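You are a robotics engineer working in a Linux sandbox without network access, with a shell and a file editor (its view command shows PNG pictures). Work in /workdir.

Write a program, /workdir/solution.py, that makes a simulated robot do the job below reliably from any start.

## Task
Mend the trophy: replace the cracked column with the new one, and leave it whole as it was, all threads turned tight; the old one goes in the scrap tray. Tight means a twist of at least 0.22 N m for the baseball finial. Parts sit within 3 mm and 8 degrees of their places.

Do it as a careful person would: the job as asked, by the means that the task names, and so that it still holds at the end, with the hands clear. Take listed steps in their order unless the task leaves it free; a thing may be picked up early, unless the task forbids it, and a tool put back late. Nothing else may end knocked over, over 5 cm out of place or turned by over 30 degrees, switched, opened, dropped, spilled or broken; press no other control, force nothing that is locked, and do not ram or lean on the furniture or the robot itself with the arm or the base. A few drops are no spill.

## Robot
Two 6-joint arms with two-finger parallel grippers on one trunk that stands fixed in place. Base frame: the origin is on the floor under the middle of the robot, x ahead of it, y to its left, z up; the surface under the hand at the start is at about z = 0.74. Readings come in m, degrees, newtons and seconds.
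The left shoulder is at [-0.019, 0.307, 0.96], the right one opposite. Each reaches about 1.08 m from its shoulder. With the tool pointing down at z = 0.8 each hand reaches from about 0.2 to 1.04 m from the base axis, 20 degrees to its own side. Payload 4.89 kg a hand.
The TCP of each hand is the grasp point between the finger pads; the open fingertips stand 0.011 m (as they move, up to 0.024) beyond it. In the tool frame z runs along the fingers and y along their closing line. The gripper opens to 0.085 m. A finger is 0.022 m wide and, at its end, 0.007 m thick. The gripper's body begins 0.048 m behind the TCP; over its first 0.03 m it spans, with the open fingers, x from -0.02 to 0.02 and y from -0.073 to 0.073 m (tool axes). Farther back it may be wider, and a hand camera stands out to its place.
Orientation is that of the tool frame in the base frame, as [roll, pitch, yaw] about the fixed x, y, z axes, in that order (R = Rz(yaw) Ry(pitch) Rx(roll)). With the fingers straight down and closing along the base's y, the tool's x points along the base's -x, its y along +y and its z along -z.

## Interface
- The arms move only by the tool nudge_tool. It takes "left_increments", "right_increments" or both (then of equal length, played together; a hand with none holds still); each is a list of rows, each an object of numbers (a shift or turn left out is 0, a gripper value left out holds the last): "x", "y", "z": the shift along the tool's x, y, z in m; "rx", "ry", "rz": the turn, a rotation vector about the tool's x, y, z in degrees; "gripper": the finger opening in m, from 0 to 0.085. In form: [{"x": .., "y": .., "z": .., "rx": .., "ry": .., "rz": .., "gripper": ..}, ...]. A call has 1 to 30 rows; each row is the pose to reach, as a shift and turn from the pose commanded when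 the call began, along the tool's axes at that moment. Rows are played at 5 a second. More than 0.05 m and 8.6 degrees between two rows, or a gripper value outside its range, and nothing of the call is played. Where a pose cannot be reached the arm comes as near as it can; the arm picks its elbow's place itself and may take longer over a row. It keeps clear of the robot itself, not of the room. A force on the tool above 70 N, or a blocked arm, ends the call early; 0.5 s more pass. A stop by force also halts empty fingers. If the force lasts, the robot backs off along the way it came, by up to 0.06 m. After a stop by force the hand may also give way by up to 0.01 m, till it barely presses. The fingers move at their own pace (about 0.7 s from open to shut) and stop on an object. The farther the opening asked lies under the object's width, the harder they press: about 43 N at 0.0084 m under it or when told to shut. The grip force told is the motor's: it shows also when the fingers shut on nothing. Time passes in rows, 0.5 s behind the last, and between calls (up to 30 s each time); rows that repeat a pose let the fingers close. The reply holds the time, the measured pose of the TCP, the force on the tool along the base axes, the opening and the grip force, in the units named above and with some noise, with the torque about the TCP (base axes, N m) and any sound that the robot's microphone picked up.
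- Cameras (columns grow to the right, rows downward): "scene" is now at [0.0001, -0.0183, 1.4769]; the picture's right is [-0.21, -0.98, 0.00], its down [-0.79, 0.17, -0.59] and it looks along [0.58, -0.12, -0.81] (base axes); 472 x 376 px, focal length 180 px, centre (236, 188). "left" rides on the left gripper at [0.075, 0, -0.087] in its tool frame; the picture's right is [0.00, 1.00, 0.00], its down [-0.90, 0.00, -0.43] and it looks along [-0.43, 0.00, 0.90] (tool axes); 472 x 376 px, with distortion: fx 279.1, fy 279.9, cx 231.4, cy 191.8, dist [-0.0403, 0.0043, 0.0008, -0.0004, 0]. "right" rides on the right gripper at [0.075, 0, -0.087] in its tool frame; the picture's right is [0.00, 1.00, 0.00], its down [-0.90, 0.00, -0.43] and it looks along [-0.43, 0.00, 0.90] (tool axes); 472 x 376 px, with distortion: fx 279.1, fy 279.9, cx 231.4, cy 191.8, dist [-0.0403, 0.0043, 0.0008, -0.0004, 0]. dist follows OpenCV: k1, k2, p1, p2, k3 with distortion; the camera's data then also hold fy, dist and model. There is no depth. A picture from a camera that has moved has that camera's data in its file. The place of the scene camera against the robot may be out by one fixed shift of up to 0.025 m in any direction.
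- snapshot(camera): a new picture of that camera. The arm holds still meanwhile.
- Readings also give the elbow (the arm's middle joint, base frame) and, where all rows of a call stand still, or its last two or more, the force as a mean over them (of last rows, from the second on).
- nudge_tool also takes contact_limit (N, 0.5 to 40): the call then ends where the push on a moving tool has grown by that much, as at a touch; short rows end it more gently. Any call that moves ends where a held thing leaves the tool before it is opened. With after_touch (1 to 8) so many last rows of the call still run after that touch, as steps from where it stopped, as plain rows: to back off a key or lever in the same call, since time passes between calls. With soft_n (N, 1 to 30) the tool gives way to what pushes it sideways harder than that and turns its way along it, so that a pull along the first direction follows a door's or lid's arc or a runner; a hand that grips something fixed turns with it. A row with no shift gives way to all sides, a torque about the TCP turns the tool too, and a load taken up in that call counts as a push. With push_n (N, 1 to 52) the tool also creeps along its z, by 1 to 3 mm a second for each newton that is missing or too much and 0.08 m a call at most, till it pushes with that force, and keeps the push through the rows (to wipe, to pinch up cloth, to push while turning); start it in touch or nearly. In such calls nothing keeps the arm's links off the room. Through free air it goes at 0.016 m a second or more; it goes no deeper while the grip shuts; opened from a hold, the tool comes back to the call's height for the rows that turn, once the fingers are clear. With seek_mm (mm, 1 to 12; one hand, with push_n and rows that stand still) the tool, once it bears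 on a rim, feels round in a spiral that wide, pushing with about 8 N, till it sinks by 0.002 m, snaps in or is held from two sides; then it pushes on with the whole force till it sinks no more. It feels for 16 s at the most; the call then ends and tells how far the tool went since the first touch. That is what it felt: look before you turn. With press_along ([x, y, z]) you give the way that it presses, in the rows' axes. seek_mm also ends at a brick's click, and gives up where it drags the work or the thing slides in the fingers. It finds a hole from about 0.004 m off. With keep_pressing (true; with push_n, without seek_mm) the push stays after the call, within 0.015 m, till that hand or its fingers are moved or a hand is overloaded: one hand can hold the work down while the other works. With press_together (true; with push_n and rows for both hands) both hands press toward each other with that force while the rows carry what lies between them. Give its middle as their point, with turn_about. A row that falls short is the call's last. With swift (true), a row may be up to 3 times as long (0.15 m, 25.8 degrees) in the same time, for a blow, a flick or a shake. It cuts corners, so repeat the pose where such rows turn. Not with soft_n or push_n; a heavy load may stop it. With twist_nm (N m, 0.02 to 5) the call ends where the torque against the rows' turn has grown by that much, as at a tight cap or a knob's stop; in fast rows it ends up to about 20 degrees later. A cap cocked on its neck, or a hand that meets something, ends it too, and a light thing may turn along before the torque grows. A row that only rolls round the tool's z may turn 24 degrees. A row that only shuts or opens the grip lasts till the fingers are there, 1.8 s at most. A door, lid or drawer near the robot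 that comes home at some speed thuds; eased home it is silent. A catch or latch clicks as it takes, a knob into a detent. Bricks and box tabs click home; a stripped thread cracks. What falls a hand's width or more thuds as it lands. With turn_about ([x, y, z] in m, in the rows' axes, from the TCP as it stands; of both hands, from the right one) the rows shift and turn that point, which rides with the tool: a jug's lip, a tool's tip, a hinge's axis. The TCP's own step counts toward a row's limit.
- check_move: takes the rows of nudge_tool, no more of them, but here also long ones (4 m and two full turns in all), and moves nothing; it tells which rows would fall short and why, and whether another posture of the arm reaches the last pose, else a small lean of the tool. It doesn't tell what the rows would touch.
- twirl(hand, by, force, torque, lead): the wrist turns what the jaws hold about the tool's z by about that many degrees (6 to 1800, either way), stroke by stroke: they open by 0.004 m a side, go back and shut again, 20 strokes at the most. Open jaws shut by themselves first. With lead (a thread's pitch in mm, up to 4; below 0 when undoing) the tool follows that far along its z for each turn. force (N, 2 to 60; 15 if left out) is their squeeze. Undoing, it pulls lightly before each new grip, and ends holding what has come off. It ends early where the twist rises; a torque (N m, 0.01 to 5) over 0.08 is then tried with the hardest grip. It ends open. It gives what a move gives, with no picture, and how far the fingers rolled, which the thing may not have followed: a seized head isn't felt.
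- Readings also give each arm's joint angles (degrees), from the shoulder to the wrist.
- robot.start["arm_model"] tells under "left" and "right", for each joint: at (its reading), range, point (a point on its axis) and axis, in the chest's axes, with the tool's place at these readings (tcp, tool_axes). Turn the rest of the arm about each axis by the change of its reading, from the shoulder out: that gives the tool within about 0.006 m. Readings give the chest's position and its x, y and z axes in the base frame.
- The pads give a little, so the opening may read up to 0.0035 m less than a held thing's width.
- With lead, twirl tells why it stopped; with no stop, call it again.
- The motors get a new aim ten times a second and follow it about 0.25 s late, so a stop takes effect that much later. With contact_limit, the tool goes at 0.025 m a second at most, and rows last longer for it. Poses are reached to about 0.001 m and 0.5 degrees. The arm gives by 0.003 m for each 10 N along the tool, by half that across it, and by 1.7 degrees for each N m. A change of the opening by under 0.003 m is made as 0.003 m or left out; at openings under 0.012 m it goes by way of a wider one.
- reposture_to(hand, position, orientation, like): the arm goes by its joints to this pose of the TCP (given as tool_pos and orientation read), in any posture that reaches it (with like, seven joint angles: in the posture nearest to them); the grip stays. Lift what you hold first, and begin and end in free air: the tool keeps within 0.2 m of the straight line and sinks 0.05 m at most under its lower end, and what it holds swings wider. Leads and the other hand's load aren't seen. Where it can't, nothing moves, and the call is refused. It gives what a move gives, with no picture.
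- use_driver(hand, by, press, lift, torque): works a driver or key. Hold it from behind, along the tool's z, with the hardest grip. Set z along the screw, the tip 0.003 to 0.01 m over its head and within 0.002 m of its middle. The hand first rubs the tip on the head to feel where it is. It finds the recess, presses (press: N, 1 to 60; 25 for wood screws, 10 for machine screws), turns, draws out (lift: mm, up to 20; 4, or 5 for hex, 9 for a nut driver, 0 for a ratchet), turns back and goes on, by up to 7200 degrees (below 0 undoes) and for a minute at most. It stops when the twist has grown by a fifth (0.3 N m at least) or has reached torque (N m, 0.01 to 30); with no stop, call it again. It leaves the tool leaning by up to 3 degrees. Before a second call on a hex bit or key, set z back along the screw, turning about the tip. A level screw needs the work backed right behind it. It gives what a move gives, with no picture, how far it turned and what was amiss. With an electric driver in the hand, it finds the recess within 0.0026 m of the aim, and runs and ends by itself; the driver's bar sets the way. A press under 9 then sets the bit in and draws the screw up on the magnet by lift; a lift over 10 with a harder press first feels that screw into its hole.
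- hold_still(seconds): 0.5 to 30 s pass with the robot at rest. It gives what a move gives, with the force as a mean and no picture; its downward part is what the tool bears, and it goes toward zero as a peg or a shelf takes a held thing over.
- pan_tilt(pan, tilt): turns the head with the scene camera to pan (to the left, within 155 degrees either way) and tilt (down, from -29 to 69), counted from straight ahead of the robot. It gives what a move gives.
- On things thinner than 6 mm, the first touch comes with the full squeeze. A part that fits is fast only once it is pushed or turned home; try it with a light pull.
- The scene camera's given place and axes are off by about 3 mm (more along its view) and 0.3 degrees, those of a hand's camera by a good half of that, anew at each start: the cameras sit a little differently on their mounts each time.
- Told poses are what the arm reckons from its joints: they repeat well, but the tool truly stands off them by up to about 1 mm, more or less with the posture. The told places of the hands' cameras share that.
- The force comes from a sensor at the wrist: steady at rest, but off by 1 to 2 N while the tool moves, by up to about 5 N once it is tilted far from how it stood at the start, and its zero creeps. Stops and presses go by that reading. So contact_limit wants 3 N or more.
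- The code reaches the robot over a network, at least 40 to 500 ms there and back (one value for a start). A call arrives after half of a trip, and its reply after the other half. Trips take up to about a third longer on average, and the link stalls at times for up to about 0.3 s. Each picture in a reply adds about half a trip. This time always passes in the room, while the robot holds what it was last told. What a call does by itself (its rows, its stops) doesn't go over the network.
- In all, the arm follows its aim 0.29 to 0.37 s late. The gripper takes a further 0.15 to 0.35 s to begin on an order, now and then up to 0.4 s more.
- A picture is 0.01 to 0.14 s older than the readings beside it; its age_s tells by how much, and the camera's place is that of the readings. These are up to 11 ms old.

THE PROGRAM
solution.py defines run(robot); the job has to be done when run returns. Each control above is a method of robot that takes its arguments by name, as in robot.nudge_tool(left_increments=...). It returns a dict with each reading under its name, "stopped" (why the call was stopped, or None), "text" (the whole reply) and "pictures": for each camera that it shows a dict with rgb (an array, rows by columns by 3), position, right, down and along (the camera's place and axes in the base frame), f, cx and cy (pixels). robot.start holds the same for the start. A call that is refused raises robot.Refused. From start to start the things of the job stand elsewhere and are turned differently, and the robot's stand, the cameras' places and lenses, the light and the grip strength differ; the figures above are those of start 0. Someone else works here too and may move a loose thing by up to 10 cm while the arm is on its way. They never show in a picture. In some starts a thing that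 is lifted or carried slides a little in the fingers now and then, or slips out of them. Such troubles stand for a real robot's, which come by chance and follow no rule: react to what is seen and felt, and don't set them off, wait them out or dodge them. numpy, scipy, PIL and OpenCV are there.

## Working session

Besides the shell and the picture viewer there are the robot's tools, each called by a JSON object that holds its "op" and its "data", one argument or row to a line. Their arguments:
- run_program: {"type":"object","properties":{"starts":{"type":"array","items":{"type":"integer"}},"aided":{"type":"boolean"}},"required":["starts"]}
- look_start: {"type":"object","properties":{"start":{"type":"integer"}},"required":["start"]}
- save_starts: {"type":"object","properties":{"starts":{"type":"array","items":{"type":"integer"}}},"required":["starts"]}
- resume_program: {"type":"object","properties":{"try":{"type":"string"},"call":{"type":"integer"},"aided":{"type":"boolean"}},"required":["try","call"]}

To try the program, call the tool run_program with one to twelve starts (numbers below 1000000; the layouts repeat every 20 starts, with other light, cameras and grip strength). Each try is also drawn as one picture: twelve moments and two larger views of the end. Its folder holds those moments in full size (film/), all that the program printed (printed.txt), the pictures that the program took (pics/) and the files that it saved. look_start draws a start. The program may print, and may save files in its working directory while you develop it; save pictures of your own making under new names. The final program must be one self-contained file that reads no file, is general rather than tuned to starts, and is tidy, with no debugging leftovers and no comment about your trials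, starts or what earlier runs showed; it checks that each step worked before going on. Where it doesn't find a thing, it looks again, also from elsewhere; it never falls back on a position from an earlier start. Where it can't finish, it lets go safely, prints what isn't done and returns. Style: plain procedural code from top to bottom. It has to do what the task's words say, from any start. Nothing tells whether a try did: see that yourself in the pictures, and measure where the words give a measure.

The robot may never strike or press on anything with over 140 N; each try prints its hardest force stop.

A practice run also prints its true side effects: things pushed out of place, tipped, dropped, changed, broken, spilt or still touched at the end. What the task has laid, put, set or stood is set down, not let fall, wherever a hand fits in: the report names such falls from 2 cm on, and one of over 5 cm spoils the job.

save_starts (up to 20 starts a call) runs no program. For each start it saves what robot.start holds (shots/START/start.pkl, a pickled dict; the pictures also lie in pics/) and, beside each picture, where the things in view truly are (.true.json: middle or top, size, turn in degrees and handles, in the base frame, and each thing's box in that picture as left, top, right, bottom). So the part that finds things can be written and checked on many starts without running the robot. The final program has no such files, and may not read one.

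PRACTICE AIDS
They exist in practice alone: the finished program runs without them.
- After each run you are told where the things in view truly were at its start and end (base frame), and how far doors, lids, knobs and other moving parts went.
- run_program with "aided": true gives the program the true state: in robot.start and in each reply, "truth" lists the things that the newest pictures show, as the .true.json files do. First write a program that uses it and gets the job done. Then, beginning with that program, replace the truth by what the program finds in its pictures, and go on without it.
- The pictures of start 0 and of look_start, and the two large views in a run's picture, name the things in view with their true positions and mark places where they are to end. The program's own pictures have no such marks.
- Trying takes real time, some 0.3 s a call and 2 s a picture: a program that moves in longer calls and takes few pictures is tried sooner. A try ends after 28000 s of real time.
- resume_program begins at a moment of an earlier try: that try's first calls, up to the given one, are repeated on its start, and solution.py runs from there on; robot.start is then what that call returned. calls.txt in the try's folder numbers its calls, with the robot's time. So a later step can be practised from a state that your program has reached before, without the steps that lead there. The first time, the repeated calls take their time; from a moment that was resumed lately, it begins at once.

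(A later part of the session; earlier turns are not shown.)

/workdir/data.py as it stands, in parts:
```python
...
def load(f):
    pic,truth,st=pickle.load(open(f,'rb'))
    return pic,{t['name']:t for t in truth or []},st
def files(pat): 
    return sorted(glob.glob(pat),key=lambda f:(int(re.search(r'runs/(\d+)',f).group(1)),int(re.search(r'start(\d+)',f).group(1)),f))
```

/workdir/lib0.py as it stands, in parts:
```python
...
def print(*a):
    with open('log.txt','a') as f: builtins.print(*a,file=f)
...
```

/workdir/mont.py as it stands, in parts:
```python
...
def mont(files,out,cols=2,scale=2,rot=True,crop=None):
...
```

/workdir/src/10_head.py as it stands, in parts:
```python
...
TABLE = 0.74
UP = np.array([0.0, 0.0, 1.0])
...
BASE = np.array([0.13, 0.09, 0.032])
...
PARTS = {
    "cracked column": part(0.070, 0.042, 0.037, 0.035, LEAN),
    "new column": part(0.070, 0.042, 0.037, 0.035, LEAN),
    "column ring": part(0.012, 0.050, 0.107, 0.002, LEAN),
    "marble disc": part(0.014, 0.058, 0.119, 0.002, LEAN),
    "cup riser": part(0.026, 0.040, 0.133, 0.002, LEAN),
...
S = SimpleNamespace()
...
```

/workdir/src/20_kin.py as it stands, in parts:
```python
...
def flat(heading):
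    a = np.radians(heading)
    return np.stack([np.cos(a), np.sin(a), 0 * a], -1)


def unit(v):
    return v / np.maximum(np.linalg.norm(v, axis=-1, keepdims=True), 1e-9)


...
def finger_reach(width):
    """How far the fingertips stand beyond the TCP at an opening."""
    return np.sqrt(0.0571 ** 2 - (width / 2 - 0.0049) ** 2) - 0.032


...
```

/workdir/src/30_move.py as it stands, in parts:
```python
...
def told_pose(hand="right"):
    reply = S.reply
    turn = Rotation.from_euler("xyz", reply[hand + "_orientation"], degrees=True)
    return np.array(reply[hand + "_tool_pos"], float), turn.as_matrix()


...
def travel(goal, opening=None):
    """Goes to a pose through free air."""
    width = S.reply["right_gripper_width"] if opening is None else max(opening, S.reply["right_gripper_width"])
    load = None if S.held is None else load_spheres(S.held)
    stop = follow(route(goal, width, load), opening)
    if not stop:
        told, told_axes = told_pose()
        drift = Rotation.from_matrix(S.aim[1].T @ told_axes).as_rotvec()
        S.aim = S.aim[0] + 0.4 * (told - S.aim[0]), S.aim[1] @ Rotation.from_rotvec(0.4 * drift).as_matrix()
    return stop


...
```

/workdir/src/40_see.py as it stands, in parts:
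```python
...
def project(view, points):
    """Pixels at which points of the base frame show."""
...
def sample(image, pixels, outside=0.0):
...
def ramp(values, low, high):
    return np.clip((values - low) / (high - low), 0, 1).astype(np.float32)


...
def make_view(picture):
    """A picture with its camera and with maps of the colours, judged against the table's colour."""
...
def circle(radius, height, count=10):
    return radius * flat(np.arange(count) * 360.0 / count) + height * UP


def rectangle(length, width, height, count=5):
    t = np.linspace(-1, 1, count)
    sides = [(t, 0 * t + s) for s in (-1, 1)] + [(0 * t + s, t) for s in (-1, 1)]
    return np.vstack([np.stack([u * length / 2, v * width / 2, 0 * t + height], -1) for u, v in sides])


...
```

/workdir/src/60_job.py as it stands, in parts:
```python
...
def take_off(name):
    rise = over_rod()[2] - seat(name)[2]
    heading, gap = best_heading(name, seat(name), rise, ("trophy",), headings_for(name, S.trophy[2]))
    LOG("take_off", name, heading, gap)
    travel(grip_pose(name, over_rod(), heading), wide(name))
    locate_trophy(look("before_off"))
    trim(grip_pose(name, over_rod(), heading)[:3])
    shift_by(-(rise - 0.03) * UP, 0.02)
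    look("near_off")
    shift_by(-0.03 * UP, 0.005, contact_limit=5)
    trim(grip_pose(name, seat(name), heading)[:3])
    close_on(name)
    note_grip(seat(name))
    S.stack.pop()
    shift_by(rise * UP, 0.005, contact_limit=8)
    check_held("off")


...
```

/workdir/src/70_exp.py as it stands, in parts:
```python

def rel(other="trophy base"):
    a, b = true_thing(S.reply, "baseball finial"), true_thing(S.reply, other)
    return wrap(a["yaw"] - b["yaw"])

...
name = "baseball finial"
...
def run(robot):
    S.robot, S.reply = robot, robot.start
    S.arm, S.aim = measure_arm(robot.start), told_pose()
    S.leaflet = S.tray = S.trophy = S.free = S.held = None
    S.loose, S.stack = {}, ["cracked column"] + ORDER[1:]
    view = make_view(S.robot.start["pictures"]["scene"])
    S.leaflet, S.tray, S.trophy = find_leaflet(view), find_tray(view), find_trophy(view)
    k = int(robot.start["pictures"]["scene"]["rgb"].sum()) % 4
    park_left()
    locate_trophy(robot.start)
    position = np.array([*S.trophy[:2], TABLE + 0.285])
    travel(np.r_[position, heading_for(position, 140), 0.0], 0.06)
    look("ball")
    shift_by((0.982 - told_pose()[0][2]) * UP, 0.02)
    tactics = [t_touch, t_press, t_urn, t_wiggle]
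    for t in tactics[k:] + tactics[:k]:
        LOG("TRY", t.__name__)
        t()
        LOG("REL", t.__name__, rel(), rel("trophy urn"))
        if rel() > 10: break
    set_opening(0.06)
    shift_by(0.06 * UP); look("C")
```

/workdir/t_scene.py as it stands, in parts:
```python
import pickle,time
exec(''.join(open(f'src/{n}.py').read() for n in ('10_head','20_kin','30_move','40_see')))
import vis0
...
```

View /workdir/my/a.png

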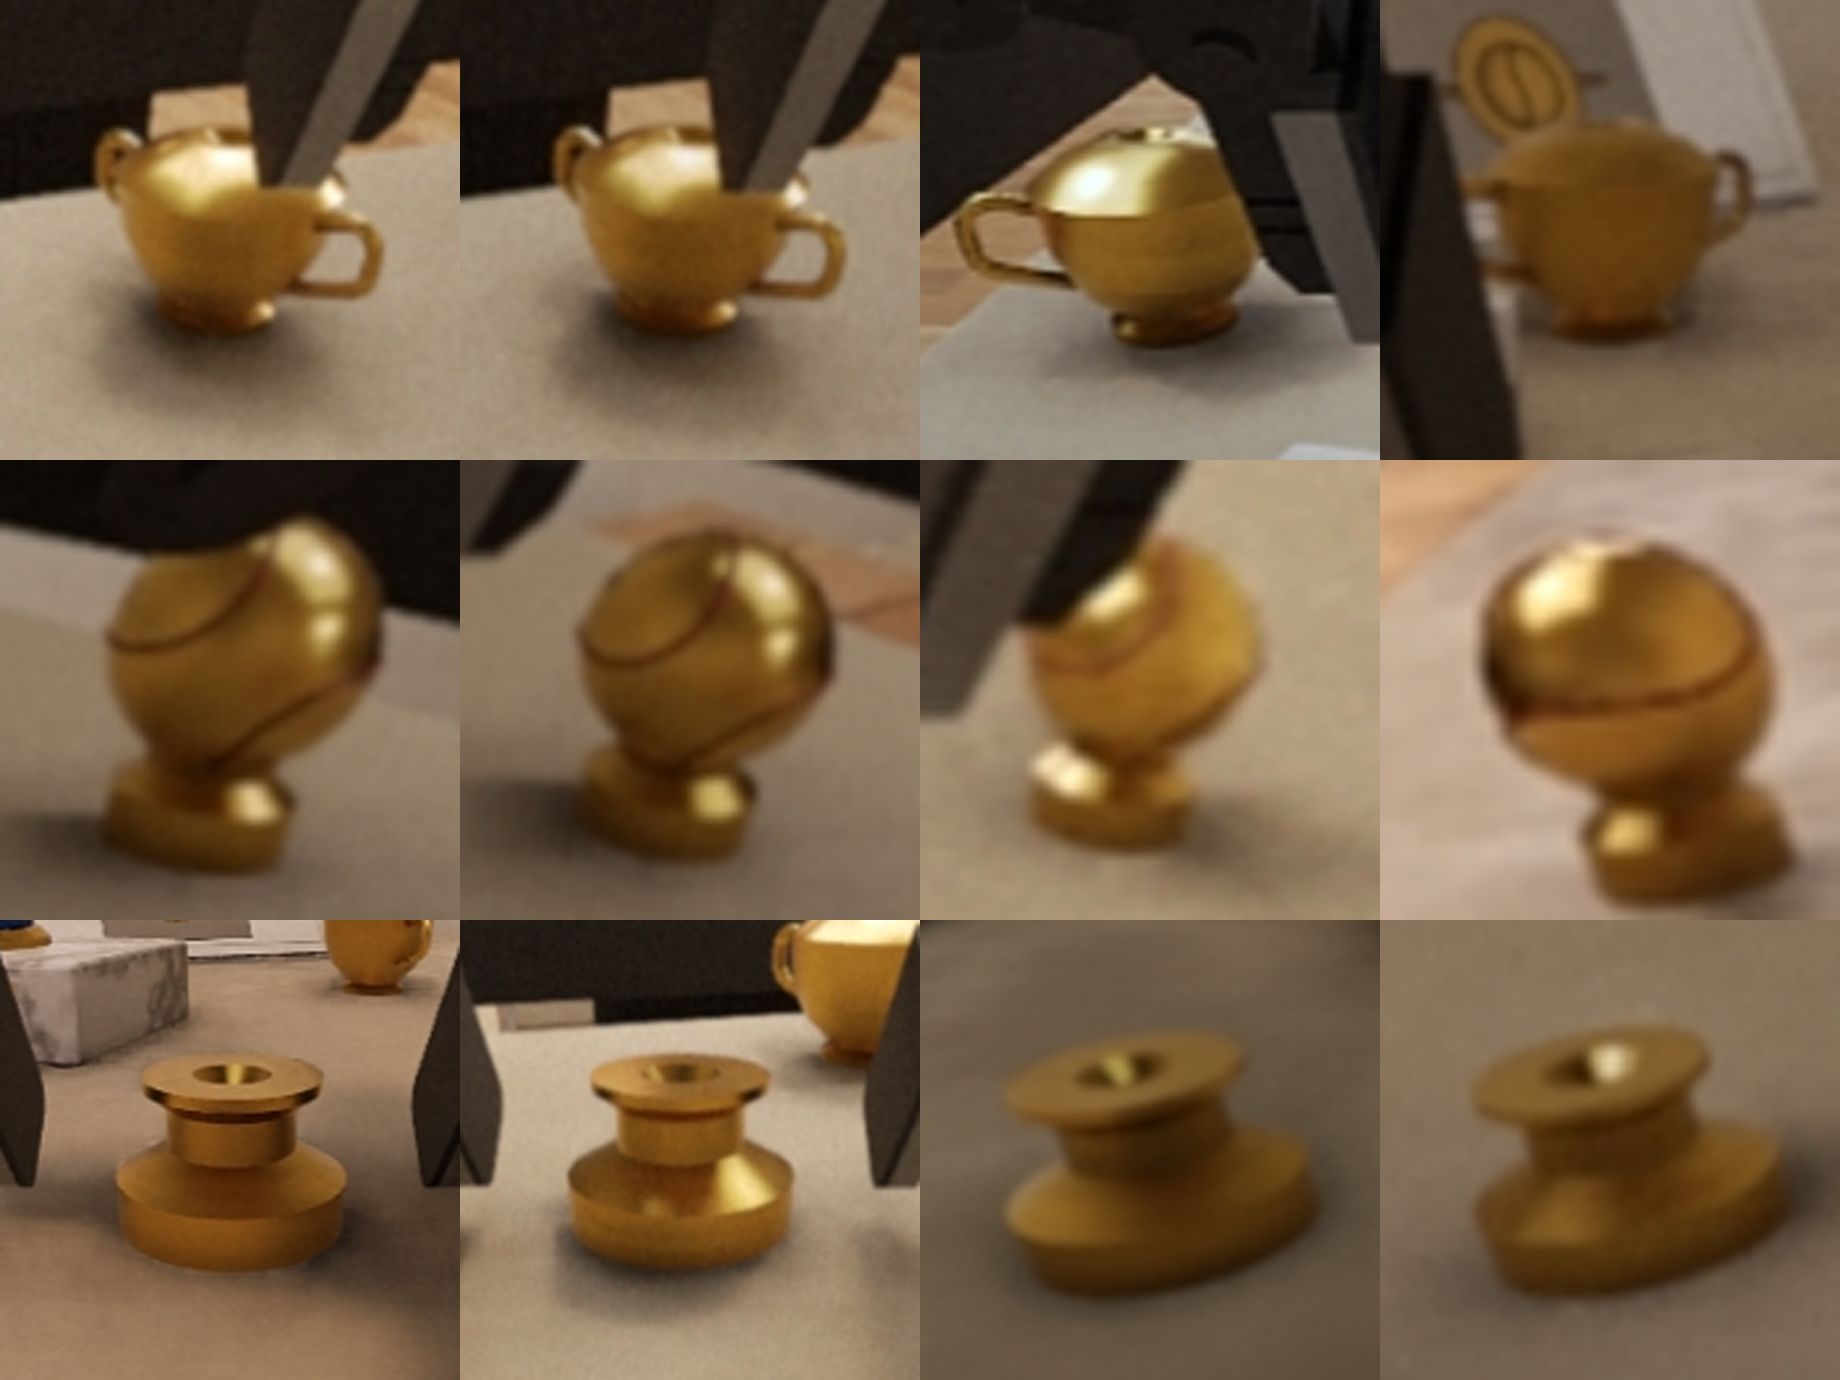

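```bash
cd /workdir; mkdir -p old; cp -r src old/src_aided; cat > src/45_fit.py <<'E'


# ---------------------------------------------------------------- fitting the parts' shapes to pictures

def lathe(colour, outline):
    """A round solid, from its outline (radius, height in mm) going from the foot up.
    Sharp corners show as lines, and so do points on a straight stretch (bands, rims of holes)."""
    outline = np.array(outline, float) / 1000
    outline = np.vstack([[0, outline[0, 1]], outline, [0, outline[-1, 1]]])
    step = np.diff(outline, axis=0)
    normal = unit(step[:, ::-1] * [1, -1])
    bend = np.degrees(np.arccos(np.clip((normal[1:] * normal[:-1]).sum(1), -1, 1)))
    rings, walls = [], []
    for i, (radius, height) in enumerate(outline[1:-1]):
        count = max(int(radius / 0.0004), 16)
        rings += [(radius, height, *normal[i], *normal[i + 1], not 0.5 < bend[i] < 28, 360.0 * k / count)
                  for k in range(count)]
    for start, along, out in zip(outline, step, normal):
        count = int(np.linalg.norm(along) / 0.0025 + 0.7) if abs(out[0]) > 0.05 else 0
        walls += [(*(start + along * (k + 0.5) / count), *out, side) for k in range(count) for side in (-1, 1)]
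    heights = np.linspace(outline[0, 1], outline[-1, 1], 100)
    radii = np.interp(np.clip(heights, heights[0] + 1e-6, heights[-1] - 1e-6), outline[:, 1], outline[:, 0])
    return SimpleNamespace(colour=colour, outline=outline, rings=np.array(rings).T, walls=np.array(walls).T,
                           heights=heights, radii=radii)


def lathe_lines(shape, eye):
    """Points on the outline and creases of a round solid seen from a point of its own frame:
    places, tangents, outward directions and whether they are on the outline."""
    far, bearing = np.hypot(eye[0], eye[1]), np.degrees(np.arctan2(eye[1], eye[0]))
    r, z, nr1, nz1, nr2, nz2, crease, angle = shape.rings
    toward = far * np.cos(np.radians(angle - bearing)) - r
    faces1, faces2 = nr1 * toward + nz1 * (eye[2] - z) > 0, nr2 * toward + nz2 * (eye[2] - z) > 0
    keep = (faces1 != faces2) | (faces1 & (crease > 0))
    out = flat(angle)
    rings = [r[:, None] * out + z[:, None] * UP, flat(angle + 90),
             (nr1 + nr2)[:, None] * out + (nz1 + nz2)[:, None] * UP, faces1 != faces2]
    r, z, nr, nz, side = shape.walls
    cosine = (r - nz * (eye[2] - z) / nr) / max(far, 1e-6)
    out = flat(bearing + side * np.degrees(np.arccos(np.clip(cosine, -1, 1))))
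    walls = [r[:, None] * out + z[:, None] * UP, nr[:, None] * UP - nz[:, None] * out,
             nr[:, None] * out + nz[:, None] * UP, r > 0]
    return [np.concatenate([a[keep], b[np.abs(cosine) < 1]]) for a, b in zip(rings, walls)]


def slab_lines(eye):
    """The same for the marble base: the edges of its top."""
    points = rectangle(*BASE[:2], BASE[2], 22)
    out = np.repeat([[0, -1, 0], [0, 1, 0], [-1, 0, 0], [1, 0, 0]], 22, axis=0).astype(float)
    return points, np.cross(UP, out), out + UP, ((eye - points) * out).sum(1) < 0


def body(name, foot, axes=np.eye(3)):
    return SimpleNamespace(name=name, shape=SHAPES.get(name), foot=np.array(foot, float), axes=axes)


def covered(points, eye, bodies):
    """Which points lie behind one of the round bodies."""
    ray = unit(eye - points)
    hidden = np.zeros(len(points), bool)
    for thing in bodies:
        if thing.shape is not None:
            shape = thing.shape
            start, way = (points - thing.foot) @ thing.axes, ray @ thing.axes
            nearest = ((shape.heights.mean() * UP - start) * way).sum(1)
            size = np.hypot(shape.radii.max(), np.ptp(shape.heights) / 2)
            along = nearest[:, None] + np.linspace(-size, size, 36)
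            inner = start[:, None] + along[..., None] * way[:, None]
            limit = np.interp(inner[..., 2], shape.heights, shape.radii, 0, 0) - 0.0005
            hidden |= ((np.hypot(inner[..., 0], inner[..., 1]) < limit) & (along > 0.001)).any(1)
    return hidden


def shown(view, points, bodies=(), margin=0.0):
    """Which points are in the picture and hidden neither by bodies nor by the fingers."""
    pixels = project(view, points)
    seen = (np.abs(pixels / view.rgb.shape[1::-1] - 0.5) < 0.49).all(-1) & ((points - view.position) @ view.axes[:, 2] > 0.03)
    if view.tool is not None:
        eye, local = [(p - view.tool[0]) @ view.tool[1] for p in (view.position, points)]
        tip = finger_reach(view.opening)
        for x in (0.011, 0.0, -0.011):
            share = (x - eye[0]) / np.minimum(local[:, 0] - eye[0], -1e-6)
            cross = eye + share[:, None] * (local - eye)
            inward = np.abs(cross[:, 1]) - view.opening / 2
            seen &= ~((share < 1) & (cross[:, 2] < tip + margin + 0.001) & (inward > 0.0005 - margin)
                      & (inward < 0.009 + margin + 0.6 * (tip - cross[:, 2])))
    seen[seen] = ~covered(points[seen], view.position, bodies)
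    return seen


def lines(view, bodies, others=()):
    """The bodies' lines that a picture should show: places, directions across them, metres per pixel,
    and for each the body's number (-1 for creases)."""
    found = []
    for number, thing in enumerate(bodies):
        eye = (view.position - thing.foot) @ thing.axes
        points, tangents, outward, outline = slab_lines(eye) if thing.shape is None else lathe_lines(thing.shape, eye)
        across = unit(np.cross(tangents, points - eye))
        across *= np.sign((across * outward).sum(1, keepdims=True) + 1e-12)
        found.append(np.column_stack([thing.foot + points @ thing.axes.T, across @ thing.axes.T,
                                      np.where(outline, number, -1)]))
    found = np.vstack(found)
    found = found[shown(view, found[:, :3], [*bodies, *others])]
    scale = (found[:, :3] - view.position) @ view.axes[:, 2] / view.focal[0]
    return found[:, :3], found[:, 3:6], scale, found[:, 6].astype(int)


def edges(view, points, across, scale, reach):
    """For each point: how far (px) across its line the strongest edge lies, and its strength (0 to 1)."""
    steps = np.arange(-reach - 0.75, reach + 0.76, 0.25)
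    colours = sample(view.smooth, project(view, points[:, None] + (scale[:, None] * steps)[..., None] * across[:, None]))
    slope = np.linalg.norm(colours[:, 4:] - colours[:, :-4], axis=-1)
    peaks = np.where((slope[:, 1:-1] >= slope[:, 2:]) & (slope[:, 1:-1] > slope[:, :-2]), slope[:, 1:-1], 0)
    steps = steps[3:-3]
    best = (peaks * (1 - 0.6 * (steps / reach) ** 2)).argmax(1)
    rows = np.arange(len(points))
    before, peak, after = slope[rows, best], peaks[rows, best], slope[rows, best + 2]
    fine = np.clip(0.125 * (after - before) / np.maximum(2 * peak - before - after, 1e-6), -0.15, 0.15)
    return steps[best] + fine, ramp(peak / (colours[rows, best + 3, 0] + 30), 0.012, 0.05)


def move_bodies(bodies, shift, turn=(0, 0, 0), pivot=0.0):
    matrix = Rotation.from_rotvec(turn).as_matrix()
    return [body(thing.name, pivot + matrix @ (thing.foot - pivot) + shift, matrix @ thing.axes) for thing in bodies]


def slide(view, bodies, others, radius, plane):
    """The bodies, shifted within a plane to where their lines and colours fit the picture best."""
    points, across, scale, owner = lines(view, bodies, others)
    if len(points) < 10:
        return bodies
    pick = np.linspace(0, len(points) - 1, min(len(points), 240)).astype(int)
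    points, across, scale, owner = points[pick], across[pick], scale[pick], owner[pick]
    steps = np.linspace(-radius, radius, 2 * int(min(radius / np.median(scale) / 2, 14)) + 3)
    shifts = np.stack(np.meshgrid(steps, steps), -1).reshape(-1, 2) @ plane
    gap = max(1.5, 0.6 * (steps[1] - steps[0]) / np.median(scale))
    inner, outer = [project(view, shifts[:, None] + points + side * gap * scale[:, None] * across) for side in (-1, 1)]
    first, second = sample(view.smooth, inner), sample(view.smooth, outer)
    score = ramp(np.linalg.norm(first - second, axis=-1) / (first[..., 0] + 30), 0.02, 0.2)
    for number, thing in enumerate(bodies):
        colour = view.maps.get("white" if thing.shape is None else thing.shape.colour)
        if colour is not None and (owner == number).any():
            score[:, owner == number] += sample(colour, inner[:, owner == number]) - sample(colour, outer[:, owner == number])
    return move_bodies(bodies, shifts[(score.mean(1) - 0.05 * (shifts ** 2).sum(1) / radius ** 2).argmax()])


def fit(views, bodies, play, others=(), camera_play=None):
    """Moves bodies as one until their lines lie on the edges in the pictures. play tells how freely they may
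    shift along and turn about the base's axes. With camera_play the hand camera's mounting is corrected too.
    Gives the bodies and the share of their lines that was found."""
    free = np.r_[play, np.zeros(6) if camera_play is None else camera_play] + 1e-7
    pivot = np.mean([thing.foot for thing in bodies], axis=0)
    total, share = np.zeros(12), 0.0
    for reach in (4, 3, 2.5, 2, 1.5, 1.5):
        normal, pull, hits = np.diag(free ** -2), -total * free ** -2, []
        for view in views:
            points, across, scale, _ = lines(view, bodies, others)
            if len(points) < 10:
                continue
            miss, strength = edges(view, points, across, scale, reach)
            jacobian = np.column_stack([across, np.cross(points - pivot, across), -across @ view.axes,
                                        -np.cross(points - view.position, across) @ view.axes]) / scale[:, None]
            weight = strength * np.maximum(1 - (miss / (reach + 0.2)) ** 2, 0) ** 2
            normal += jacobian.T @ (jacobian * weight[:, None])
            pull += jacobian.T @ (miss * weight)
            hits.append(strength * (np.abs(miss) < 1.0))
        if not hits:
            return bodies, 0.0
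        step = np.linalg.solve(normal, pull)
        total, share = total + step, np.concatenate(hits).mean()
        bodies, pivot = move_bodies(bodies, step[:3], step[3:6], pivot), pivot + step[:3]
        if camera_play is not None:
            for view in views:
                remount(view, step[6:])
            S.mounting = S.mounting + step[6:]
    return bodies, share


def remount(view, change):
    view.position = view.position + view.axes @ change[:3]
    view.axes = view.axes @ Rotation.from_rotvec(change[3:]).as_matrix()
E
cat > shapes0.py <<'E'
ball=[(round(17*np.sin(a),2),round(31-17*np.cos(a),2)) for a in np.radians(np.linspace(25,170,11))]
OUT={
 "column":("blue",[(6.5,0),(20,0),(21,1.5),(21,3.5),(21,7.5),(21,62.5),(21,66.5),(21,68.5),(20,70),(6.5,70)]),
 "column ring":("gold",[(6.5,0),(25,0),(25,7),(20,12),(6.5,12)]),
 "marble disc":("white",[(6.5,0),(29,0),(29,12),(27,14),(6.5,14)]),
 "cup riser":("gold",[(6.5,0),(20,0),(20,8),(11,14),(11,21),(15,24),(15,26),(6.5,26)]),
 "trophy urn":("gold",[(6.5,0),(14,0),(14,3),(11.5,5.5),(18,11),(24.5,21),(28,31),(28.5,37),(20,44.5),(12,47.3),(6.5,48)]),
 "baseball finial":("gold",[(3,0),(12,0),(12,5),(6.5,10)]+ball),
 "cup":("gold",[(26,32),(26,34),(22,37)]),
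 "rod":(None,[(3,37),(3,218),(2,219)]),
}
E
cat > vlib.py <<'E'
import numpy as np,cv2,data,mont,pickle,glob,sys
exec(''.join(open(f'src/{n}.py').read() for n in ('10_head','20_kin','30_move','40_see','45_fit')))
S.free=None; S.mounting=np.zeros(6)
def set_shapes(OUT):
    global SHAPES
    SHAPES={k:lathe(*v) for k,v in OUT.items()}
    SHAPES['new column']=SHAPES['cracked column']=SHAPES['column']
def getview(f):
    pic,T,st=data.load(f)
    S.free=st['free']
    v=make_view(pic); v.T=T; v.st=st; v.f=f
    b=cv2.GaussianBlur(v.rgb,(0,0),0.8)
    v.smooth=np.dstack([b.mean(-1),0.8*(b[...,0]-b[...,2]),b[...,0]-b[...,1]])
    v.tool=None
    if '_right_' in f:
        S.reply=st['reply']; v.tool=told_pose(); v.opening=st['reply']['right_gripper_width']
        remount(v,S.mounting)
    return v
def yawm(y): return np.array([flat(y),flat(y+90),UP]).T
def true_body(v,name):
    t=v.T[name]; return body(name,np.array(t['centre'])-PARTS[name].height/2*UP,yawm(t['yaw']))
def true_trophy(v,stack=None):
    t=v.T['trophy base']; o=np.r_[t['centre'][:2],TABLE]; A=yawm(t['yaw'])
    return [body(n,o,A) for n in ('slab','cup','rod')]+[body(n,o+PARTS[n].seat*UP,A) for n in (v.st['stack'] if stack is None else stack)]
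def draw(v,bodies,others=(),scale=4,size=None,col=(0,255,0)):
    p,a,s,o=lines(v,bodies,others)
    if len(p)==0: return np.zeros((460,460,3),np.uint8)
    px=project(v,p); lo,hi=px.min(0),px.max(0); c=(lo+hi)/2; h=(hi-lo).max()/2+8
    k=460/(2*h); M=np.array([[-k,0,230+k*c[0]],[0,-k,230+k*c[1]]])
    im=cv2.warpAffine(np.ascontiguousarray(v.rgb[...,::-1]).astype(np.uint8),M,(460,460),flags=cv2.INTER_CUBIC)
    for q,oo in zip(px@M[:,:2].T+M[:,2],o): cv2.circle(im,(int(round(q[0])),int(round(q[1]))),1,col if oo>=0 else (255,255,0),-1)
    cv2.putText(im,v.f.split('/')[1][4:]+'/'+v.f.split('/')[2][:14],(3,12),0,0.45,(255,255,255),1)
    return im
E
cat > t1.py <<'E'
exec(open('vlib.py').read()); exec(open('shapes0.py').read()); set_shapes(OUT)
import time
ims=[]
d='runs/007_start0/'
for p in ('009','014','019','024','029','040'):
    v=getview(glob.glob(d+p+'*')[0]); n=v.st['held']; t=time.time()
    b,q=fit([v],[true_body(v,n)],[.003]*3+[.02,.02,0]); print(n,q,((b[0].foot-true_body(v,n).foot)*1000).round(1),np.degrees(b[0].axes[:2,2]).round(1),time.time()-t)
    ims.append(draw(v,b))
for p in ('005','012','017','022','032','037'):
    v=getview(glob.glob(d+p+'*')[0]); t=time.time()
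    if 'trophy base' not in v.T: continue
    b0=true_trophy(v); b,q=fit([v],b0,[.003]*3+[0,0,.05]); print(q,((b[0].foot-b0[0].foot)*1000).round(1),time.time()-t)
    ims.append(draw(v,b))
mont.mont(ims,'my/a.png',4,1,False)
E
python3 t1.py
```

```text
baseball finial 0.66146004 [3.2 0.7 3.4] [-0.7 -0. ] 0.007645606994628906
trophy urn 0.69438493 [-0.1  1.6  2.2] [-0.4 -0.8] 0.0074274539947509766
cup riser 0.8188515 [ 0.1 -0.2 -0.3] [-0.2 -0. ] 0.007760286331176758
marble disc 0.5486078 [ 0.8 -0.6  0.8] [0.1 0.1] 0.007655143737792969
column ring 0.40163398 [1.3 0.1 0.1] [-0.9 -0.1] 0.0076940059661865234
new column 0.75299174 [ 0.1 -1.   0.4] [-0.7 -0.3] 0.010782003402709961
0.72079986 [-0.8 -0.1  1.3] 0.0992121696472168
0.80475 [-0.7  1.3  1.8] 0.0798497200012207
0.745319 [-0.2  0.1 -0.4] 0.05338239669799805
0.69133323 [-0.1 -0.2  0.1] 0.04053378105163574
0.8506167 [-0.1  0.  -0.5] 0.016108036041259766
0.0 [0. 0. 0.] 0.0009949207305908203
```

View /workdir/my/a.png

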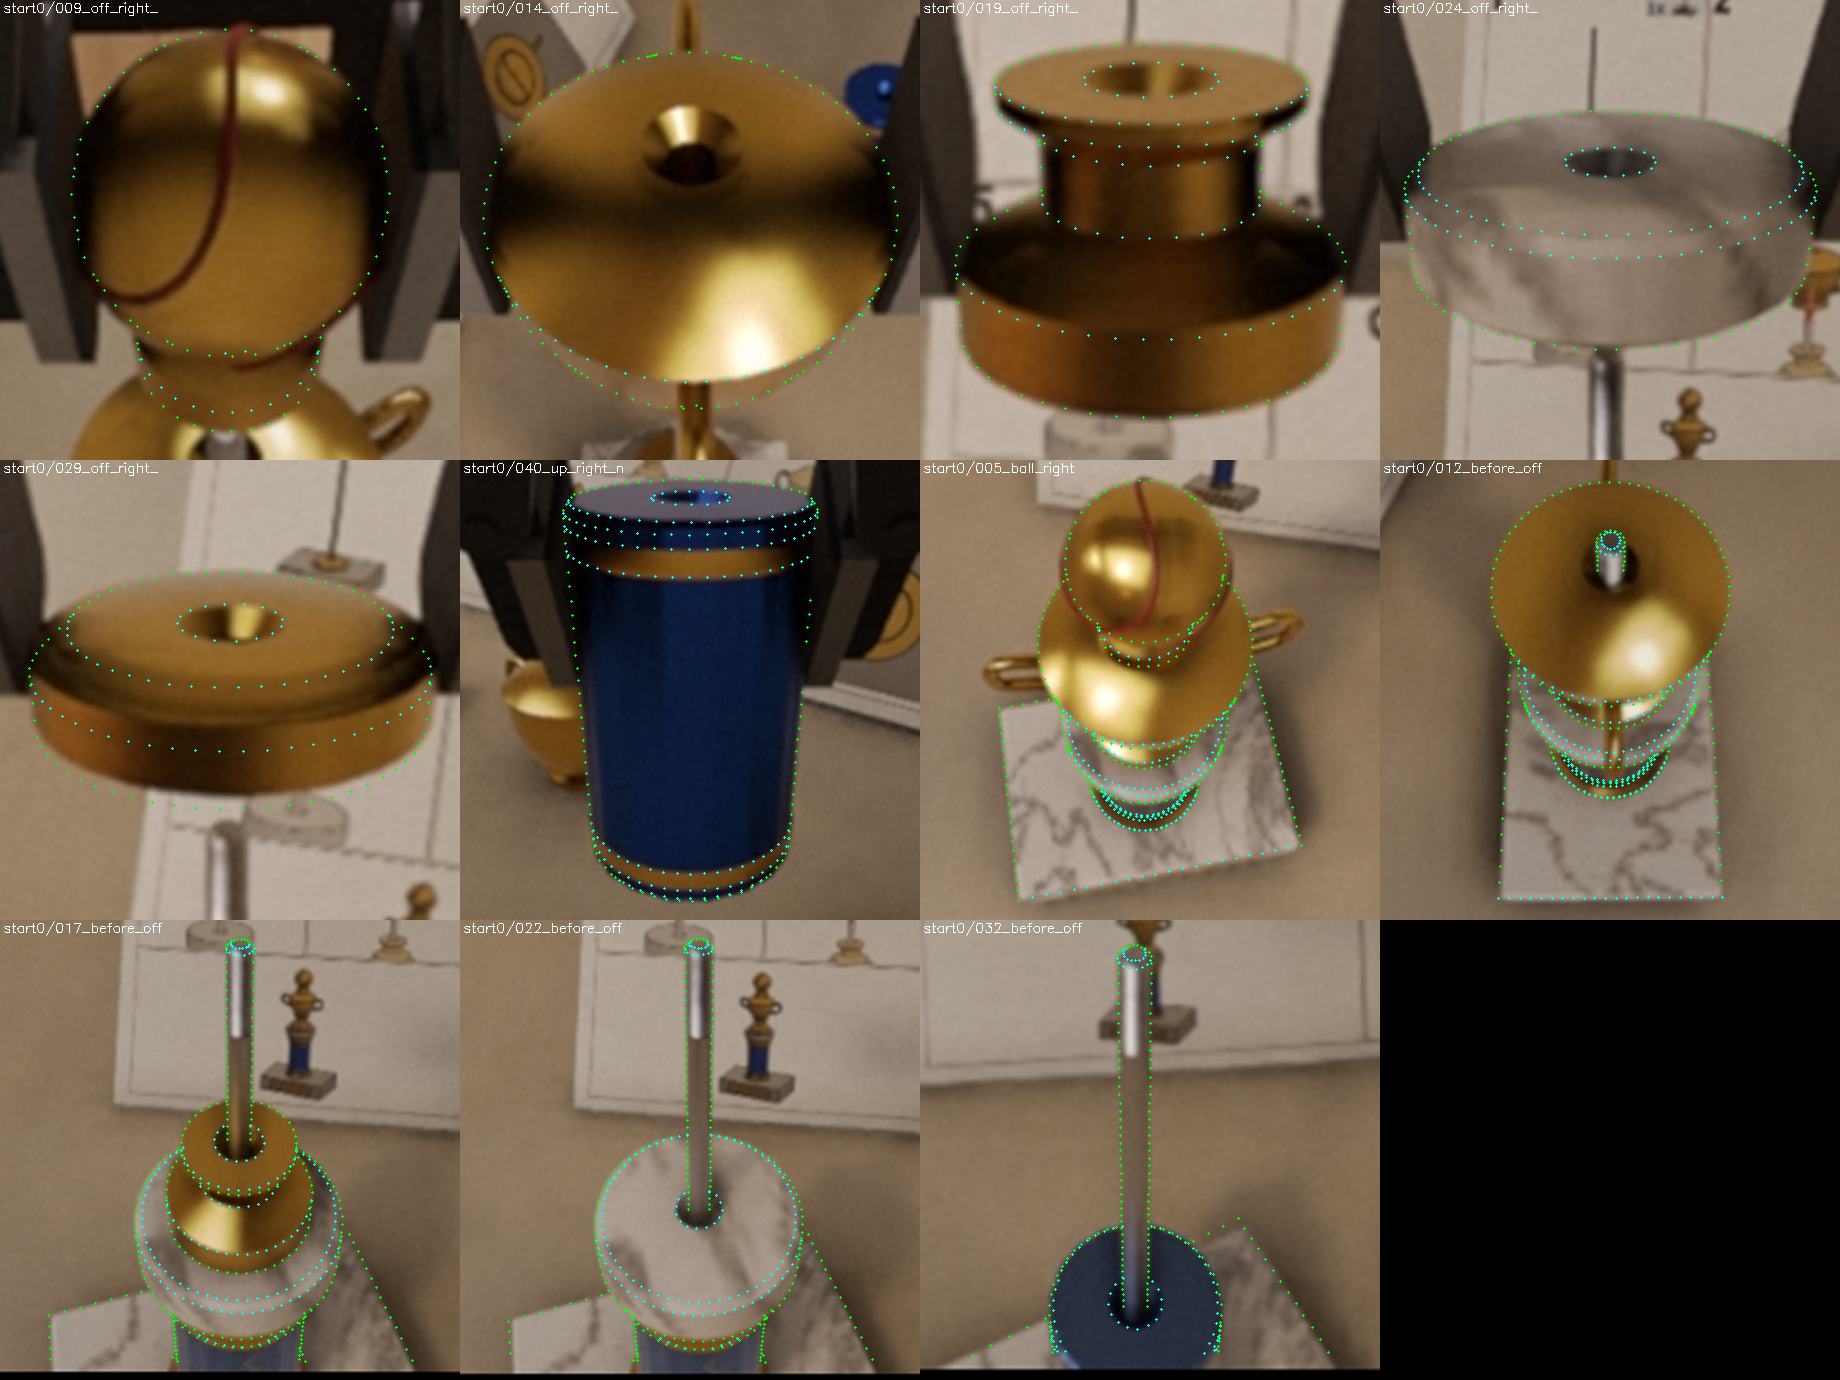

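```bash
cd /workdir; cat > ba.py <<'E'
exec(open('vlib.py').read()); exec(open('shapes0.py').read())
import re
def ballpts(r,c,a0=25): return [(r*np.sin(a),c-r*np.cos(a)) for a in np.radians(np.linspace(a0,172,12))]
# parametrised outlines
PAR={
 "column":(dict(h=6.5,r=21,rc=20,c=1.5,b0=3.5,b1=7.5,b2=62.5,b3=66.5,H=70),lambda h,r,rc,c,b0,b1,b2,b3,H:[(h,70-H),(rc,70-H),(r,c),(r,b0),(r,b1),(r,b2),(r,b3),(r,70-c),(rc,H),(h,H)]),
 "column ring":(dict(h=6.5,r=25,r0=23,z0=1.5,z1=7.5,r2=22,z2=10.3,r3=17,H=12),lambda h,r,r0,z0,z1,r2,z2,r3,H:[(h,0),(r0,0),(r,z0),(r,z1),(r2,z2),(r3,H),(h,H)]),
 "marble disc":(dict(h=6.5,r=29,r0=27,z0=2,z1=12,r2=27,H=14),lambda h,r,r0,z0,z1,r2,H:[(h,0),(r0,0),(r,z0),(r,z1),(r2,H),(h,H)]),
 "cup riser":(dict(h=6.5,r=20,zb=0,z1=8,rn=11,z2=14,z3=21,rf=15,z4=24,H=26),lambda h,r,zb,z1,rn,z2,z3,rf,z4,H:[(h,zb),(r,zb),(r,z1),(rn,z2),(rn,z3),(rf,z4),(rf,H),(h,H)]),
 "trophy urn":(dict(h=6.5,rf=14,zf=3,rn=11.5,r1=18,r2=24.5,r3=27.8,r=28.5,z=38,z5=44.5,z6=47.3,H=48),lambda h,rf,zf,rn,r1,r2,r3,r,z,z5,z6,H:[(h,0),(rf,0),(rf,zf),(rn,5.5),(r1,11),(r2,21),(r3,31),(r,z),(20,z5),(12,z6),(9,H),(h,H)]),
 "baseball finial":(dict(rf=12,zb=0,zf=5,rn=6.5,zn=10,r=17.2,c=31),lambda rf,zb,zf,rn,zn,r,c:[(3,zb),(rf,zb),(rf,zf),(rn,zn)]+ballpts(r,c)),
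 "cup":(dict(r=26,z=34,r1=22),lambda r,z,r1:[(r,32),(r,z),(r1,37)]),
 "rod":(dict(r=3,t=195,H=219),lambda r,t,H:[(r,37),(r,t),(r,H-1),(r-1,H)]),
}
def build(): set_shapes({k:(OUT[k][0],f(**p)) for k,(p,f) in PAR.items()})
build()
keys=[(k,n) for k,(p,f) in PAR.items() for n in p]; x0=np.array([PAR[k][0][n] for k,n in keys],float)
def dverts(k):
    p,f=PAR[k]; a=np.array(f(**p),float); out=np.zeros(a.shape+(len(keys),))
    for n in p:
        q=dict(p); q[n]+=0.01; out[...,keys.index((k,n))]=(np.array(f(**q),float)-a)/0.01
    return a,out
items=[]
for f in data.files('runs/007_start*/*_right_*.pkl'):
    lab=re.search(r'\d+_([a-z_]+?)_right',f.split('/')[-1]).group(1)
    if lab in('trouble','survey','entered','seated','lost'): continue
    pic,T,st=data.load(f); s=f.split('/')[1]
    groups=[]
    if 'trophy base' in T and lab in('ball','before_off','near_off','on','near_on','ball_in'): groups.append('T')
    for n in PARTS:
        if n in T and T[n]['tilt']<1 and n not in st['stack'] and np.linalg.norm(np.array(T[n]['centre'])-pic['position'])<0.3 and n!='cracked column': groups.append(n)
    if groups: items.append((f,s,groups))
print(len(items))
views=[]
for f,s,g in items[:]:
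    S.mounting=np.zeros(6); v=getview(f); v.maps=None; v.warm=None; v.rgb=v.rgb.astype(np.uint8); v.smooth=v.smooth.astype(np.float32); v.st['free']=None
    views.append((v,s,g,{})) 
starts=sorted({s for _,s,_ in items}); M={s:np.zeros(6) for s in starts}
nk=len(keys); N=nk+6*len(starts)
for it,reach in enumerate((5,4,4,3,3,2.5,2,2,1.5,1.5,1.5,1.5)):
    build(); DV={k:dverts(k) for k in PAR}
    H=np.zeros((N,N)); g=np.zeros(N); back=[]
    x=np.array([PAR[k][0][n] for k,n in keys]); H[:nk,:nk]+=np.eye(nk)*4; g[:nk]-=4*(x-x0)
    cs=np.array([.0017]*3+[.003]*3)
    for i,s in enumerate(starts):
        j=nk+6*i; H[j:j+6,j:j+6]+=np.diag(cs**-2.)*30; g[j:j+6]-=M[s]*cs**-2.*30
    sh={}
    for v,s,groups,pose in views:
        for n in groups:
            b0=true_trophy(v) if n=='T' else [true_body(v,n)]
            tot=pose.setdefault(n,np.zeros(6)); piv=b0[0].foot+(0.18*UP if n=='T' else 0)
            bs=move_bodies(b0,tot[:3],tot[3:],piv)
            sig=np.array([.0006]*3+([.008,.008] if v.st['held']==n else [.002,.002])+[.01])/5
            A=np.diag(sig**-2.); a=-tot*sig**-2.; Js=[]; ws=[]; ms=[]
            others=[true_body(v,v.st['held'])] if v.st['held'] and v.st['held']!=n and v.st['held'] in v.T else []
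            for b in bs:
                p,ac,sc,o=lines(v,[b],[c for c in bs if c is not b]+others)
                if len(p)<3: continue
                m,st=edges(v,p,ac,sc,reach); w=st*np.maximum(1-(m/(reach+.2))**2,0)**2
                J=np.zeros((len(p),6+N)); J[:,:3]=ac; J[:,3:6]=np.cross(p-piv,ac)
                j=6+nk+6*starts.index(s); J[:,j:j+3]=-ac@v.axes; J[:,j+3:j+6]=-np.cross(p-v.position,ac)@v.axes
                k='column' if b.name.endswith('column') else b.name
                if k in PAR:
                    V,D=DV[k]; l=(p-b.foot)@b.axes*1000; al=ac@b.axes; rz=np.c_[np.hypot(l[:,0],l[:,1]),l[:,2]]
                    e=np.diff(V,axis=0); t=np.clip(((rz[:,None]-V[:-1])*e).sum(-1)/(e*e).sum(1),0,1); d=np.linalg.norm(V[:-1]+t[...,None]*e-rz[:,None],axis=-1)
                    i=d.argmin(1); t=t[np.arange(len(p)),i]; dd=D[i]*(1-t)[:,None,None]+D[i+1]*t[:,None,None]
                    J[:,6:6+nk]=(dd[:,0]*((al[:,0]*l[:,0]+al[:,1]*l[:,1])/rz[:,0])[:,None]+dd[:,1]*al[:,2:3])/1000
                    sh.setdefault(k,[]).append(np.mean(st*(abs(m)<1)))
                Js.append(J/sc[:,None]); ws.append(w); ms.append(m)
            if not Js: continue
            J=np.vstack(Js); w=np.concatenate(ws); m=np.concatenate(ms)
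            F=J.T@(J*w[:,None]); f=J.T@(m*w); Ai=np.linalg.inv(F[:6,:6]+A); B=F[:6,6:]
            H+=F[6:,6:]-B.T@Ai@B; g+=f[6:]-B.T@Ai@(f[:6]+a); back.append((tot,Ai,B,f[:6]+a))
    dx=np.linalg.solve(H,g)
    for (k,n),d in zip(keys,dx): PAR[k][0][n]+=float(np.clip(d,-.7,.7))
    for i,s in enumerate(starts): M[s]+=dx[nk+6*i:nk+6*i+6]
    for v,s,_,_ in views: i=starts.index(s); remount(v,dx[nk+6*i:nk+6*i+6])
    for tot,Ai,B,f in back: tot+=Ai@(f-B@dx)
    print(it,{k:round(float(np.mean(x)),2) for k,x in sh.items()},flush=True)
for k,(p,f) in PAR.items(): print(k,{n:round(x,2) for n,x in p.items()})
for s in starts: print(s,(M[s][:3]*1000).round(1),np.degrees(M[s][3:]).round(2))
pickle.dump(({k:(OUT[k][0],f(**p)) for k,(p,f) in PAR.items()},M),open('ba.pkl','wb'))
E
time python3 ba.py
```

```text
434
0 {'cup': 0.42, 'column': 0.33, 'marble disc': 0.32, 'cup riser': 0.38, 'trophy urn': 0.38, 'baseball finial': 0.33, 'rod': 0.27, 'column ring': 0.3}
1 {'cup': 0.6, 'column': 0.49, 'marble disc': 0.44, 'cup riser': 0.55, 'trophy urn': 0.6, 'baseball finial': 0.47, 'rod': 0.46, 'column ring': 0.4}
2 {'cup': 0.64, 'column': 0.54, 'marble disc': 0.5, 'cup riser': 0.63, 'trophy urn': 0.72, 'baseball finial': 0.54, 'rod': 0.56, 'column ring': 0.52}
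3 {'cup': 0.72, 'column': 0.64, 'marble disc': 0.57, 'cup riser': 0.7, 'trophy urn': 0.8, 'baseball finial': 0.62, 'rod': 0.67, 'column ring': 0.63}
4 {'cup': 0.76, 'column': 0.68, 'marble disc': 0.6, 'cup riser': 0.73, 'trophy urn': 0.78, 'baseball finial': 0.66, 'rod': 0.71, 'column ring': 0.66}
5 {'cup': 0.79, 'column': 0.72, 'marble disc': 0.64, 'cup riser': 0.75, 'trophy urn': 0.85, 'baseball finial': 0.71, 'rod': 0.75, 'column ring': 0.69}
6 {'cup': 0.83, 'column': 0.76, 'marble disc': 0.66, 'cup riser': 0.77, 'trophy urn': 0.87, 'baseball finial': 0.74, 'rod': 0.79, 'column ring': 0.71}
7 {'cup': 0.84, 'column': 0.77, 'marble disc': 0.66, 'cup riser': 0.77, 'trophy urn': 0.88, 'baseball finial': 0.75, 'rod': 0.8, 'column ring': 0.71}
8 {'cup': 0.87, 'column': 0.79, 'marble disc': 0.67, 'cup riser': 0.78, 'trophy urn': 0.83, 'baseball finial': 0.77, 'rod': 0.81, 'column ring': 0.72}
9 {'cup': 0.87, 'column': 0.79, 'marble disc': 0.67, 'cup riser': 0.79, 'trophy urn': 0.88, 'baseball finial': 0.76, 'rod': 0.81, 'column ring': 0.71}
10 {'cup': 0.88, 'column': 0.79, 'marble disc': 0.67, 'cup riser': 0.78, 'trophy urn': 0.83, 'baseball finial': 0.76, 'rod': 0.81, 'column ring': 0.71}
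11 {'cup': 0.88, 'column': 0.79, 'marble disc': 0.67, 'cup riser': 0.78, 'trophy urn': 0.88, 'baseball finial': 0.76, 'rod': 0.81, 'column ring': 0.71}
column {'h': 6.34, 'r': 20.92, 'rc': 20.0, 'c': 1.04, 'b0': 3.68, 'b1': 8.05, 'b2': 61.77, 'b3': 65.95, 'H': 70.03}
column ring {'h': 6.43, 'r': 24.78, 'r0': 21.42, 'z0': 2.07, 'z1': 10.02, 'r2': 23.4, 'z2': 11.52, 'r3': 17.0, 'H': 12.19}
marble disc {'h': 6.33, 'r': 28.88, 'r0': 26.69, 'z0': 1.59, 'z1': 12.64, 'r2': 27.32, 'H': 14.25}
cup riser {'h': 6.36, 'r': 19.8, 'zb': 0.19, 'z1': 9.05, 'rn': 10.8, 'z2': 14.07, 'z3': 22.59, 'rf': 14.92, 'z4': 24.15, 'H': 26.09}
trophy urn {'h': 6.47, 'rf': 15.0, 'zf': 0.43, 'rn': 11.87, 'r1': 18.47, 'r2': 24.73, 'r3': 26.77, 'r': 28.3, 'z': 38.23, 'z5': 43.61, 'z6': 47.45, 'H': 48.45}
baseball finial {'rf': 12.83, 'zb': 0.42, 'zf': 9.01, 'rn': 8.2, 'zn': 12.27, 'r': 17.69, 'c': 30.91}
cup {'r': 25.88, 'z': 34.13, 'r1': 22.52}
rod {'r': 2.86, 't': 195.92, 'H': 218.6}
007_start0 [0.6 0.2 1.1] [-0.03 -0.06  0.06]
007_start1 [ 0.5  1.  -1.5] [-0.15  0.09  0.04]
007_start10 [-0.8 -0.2 -2. ] [-0.11  0.02 -0.  ]
007_start11 [ 0.1  0.7 -2.4] [ 0.01  0.08 -0.03]
007_start2 [-2.3  0.7 -3.8] [0.09 0.1  0.05]
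007_start3 [-0.1  1.6 -0.7] [-0.04  0.04  0.05]
007_start4 [-1.6 -0.6 -2.9] [ 0.06  0.04 -0.15]
007_start5 [ 1.3  0.5 -4. ] [-0.09  0.01  0.04]
007_start6 [-2.1  0.3  0.2] [-0.08  0.12 -0.09]
007_start7 [-1.3  0.3  1.3] [-0.19 -0.09 -0.02]
007_start8 [ 0.3 -0.5 -0.7] [-0.23 -0.05  0.05]
007_start9 [2.3 0.3 2.1] [-0.08  0.09  0.02]
real	0m57.082s
user	1m42.867s
sys	0m2.722s
```

```bash
cd /workdir; cat > t1.py <<'E'
exec(open('vlib.py').read()); OUT,M=pickle.load(open('ba.pkl','rb')); set_shapes(OUT)
ims=[]
for f,n in (('007_start0/009',0),('007_start0/014',0),('007_start0/029',0),('007_start8/066','cup riser'),('007_start0/021','baseball finial'),('007_start4/021','trophy urn'),('007_start0/030','trophy urn'),('007_start11/044','trophy urn'),('007_start0/011','baseball finial'),('007_start0/020','baseball finial'),('007_start0/048','column ring'),('007_start0/057','marble disc')):
    S.mounting=M[f.split('/')[0]]
    v=getview(glob.glob('runs/'+f+'*')[0]); n=n or v.st['held']
    b,q=fit([v],[true_body(v,n)],[.003]*3+[.02,.02,0]); print(n,q,((b[0].foot-true_body(v,n).foot)*1000).round(1),np.degrees(b[0].axes[:2,2]).round(1))
    ims.append(draw(v,b))
mont.mont(ims,'my/a.png',4,1,False)
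E
python3 t1.py
```

```text
baseball finial 0.6858379 [ 0.7  0.4 -0.2] [-0.8 -0.2]
trophy urn 0.68852663 [0.6 0.7 0.1] [-0.4 -0.1]
column ring 0.9219778 [-0.2 -0.2  0.2] [0.3 0.1]
cup riser 0.96101856 [ 0.3 -0.1 -0.1] [-0.2  0.1]
baseball finial 0.96110976 [0.6 1.6 1. ] [ 0.3 -0.1]
trophy urn 0.7066204 [-0.1  0.5  0.3] [ 0.1 -0.4]
trophy urn 0.74554086 [ 2.8 -0.7 -0.6] [ 0.4 -0.4]
trophy urn 0.80295813 [ 0.5 -0.6  0.4] [ 0.2 -0.3]
baseball finial 0.90789473 [-0.1  0.5  0.6] [-0.6 -0.4]
baseball finial 0.84961563 [0.1 1.  0.7] [0.4 0.1]
column ring 0.8300287 [-0.8  0.2  0.2] [0.1 0.1]
marble disc 0.8304231 [-0.5  0.3  0.3] [ 0. -0.]
```

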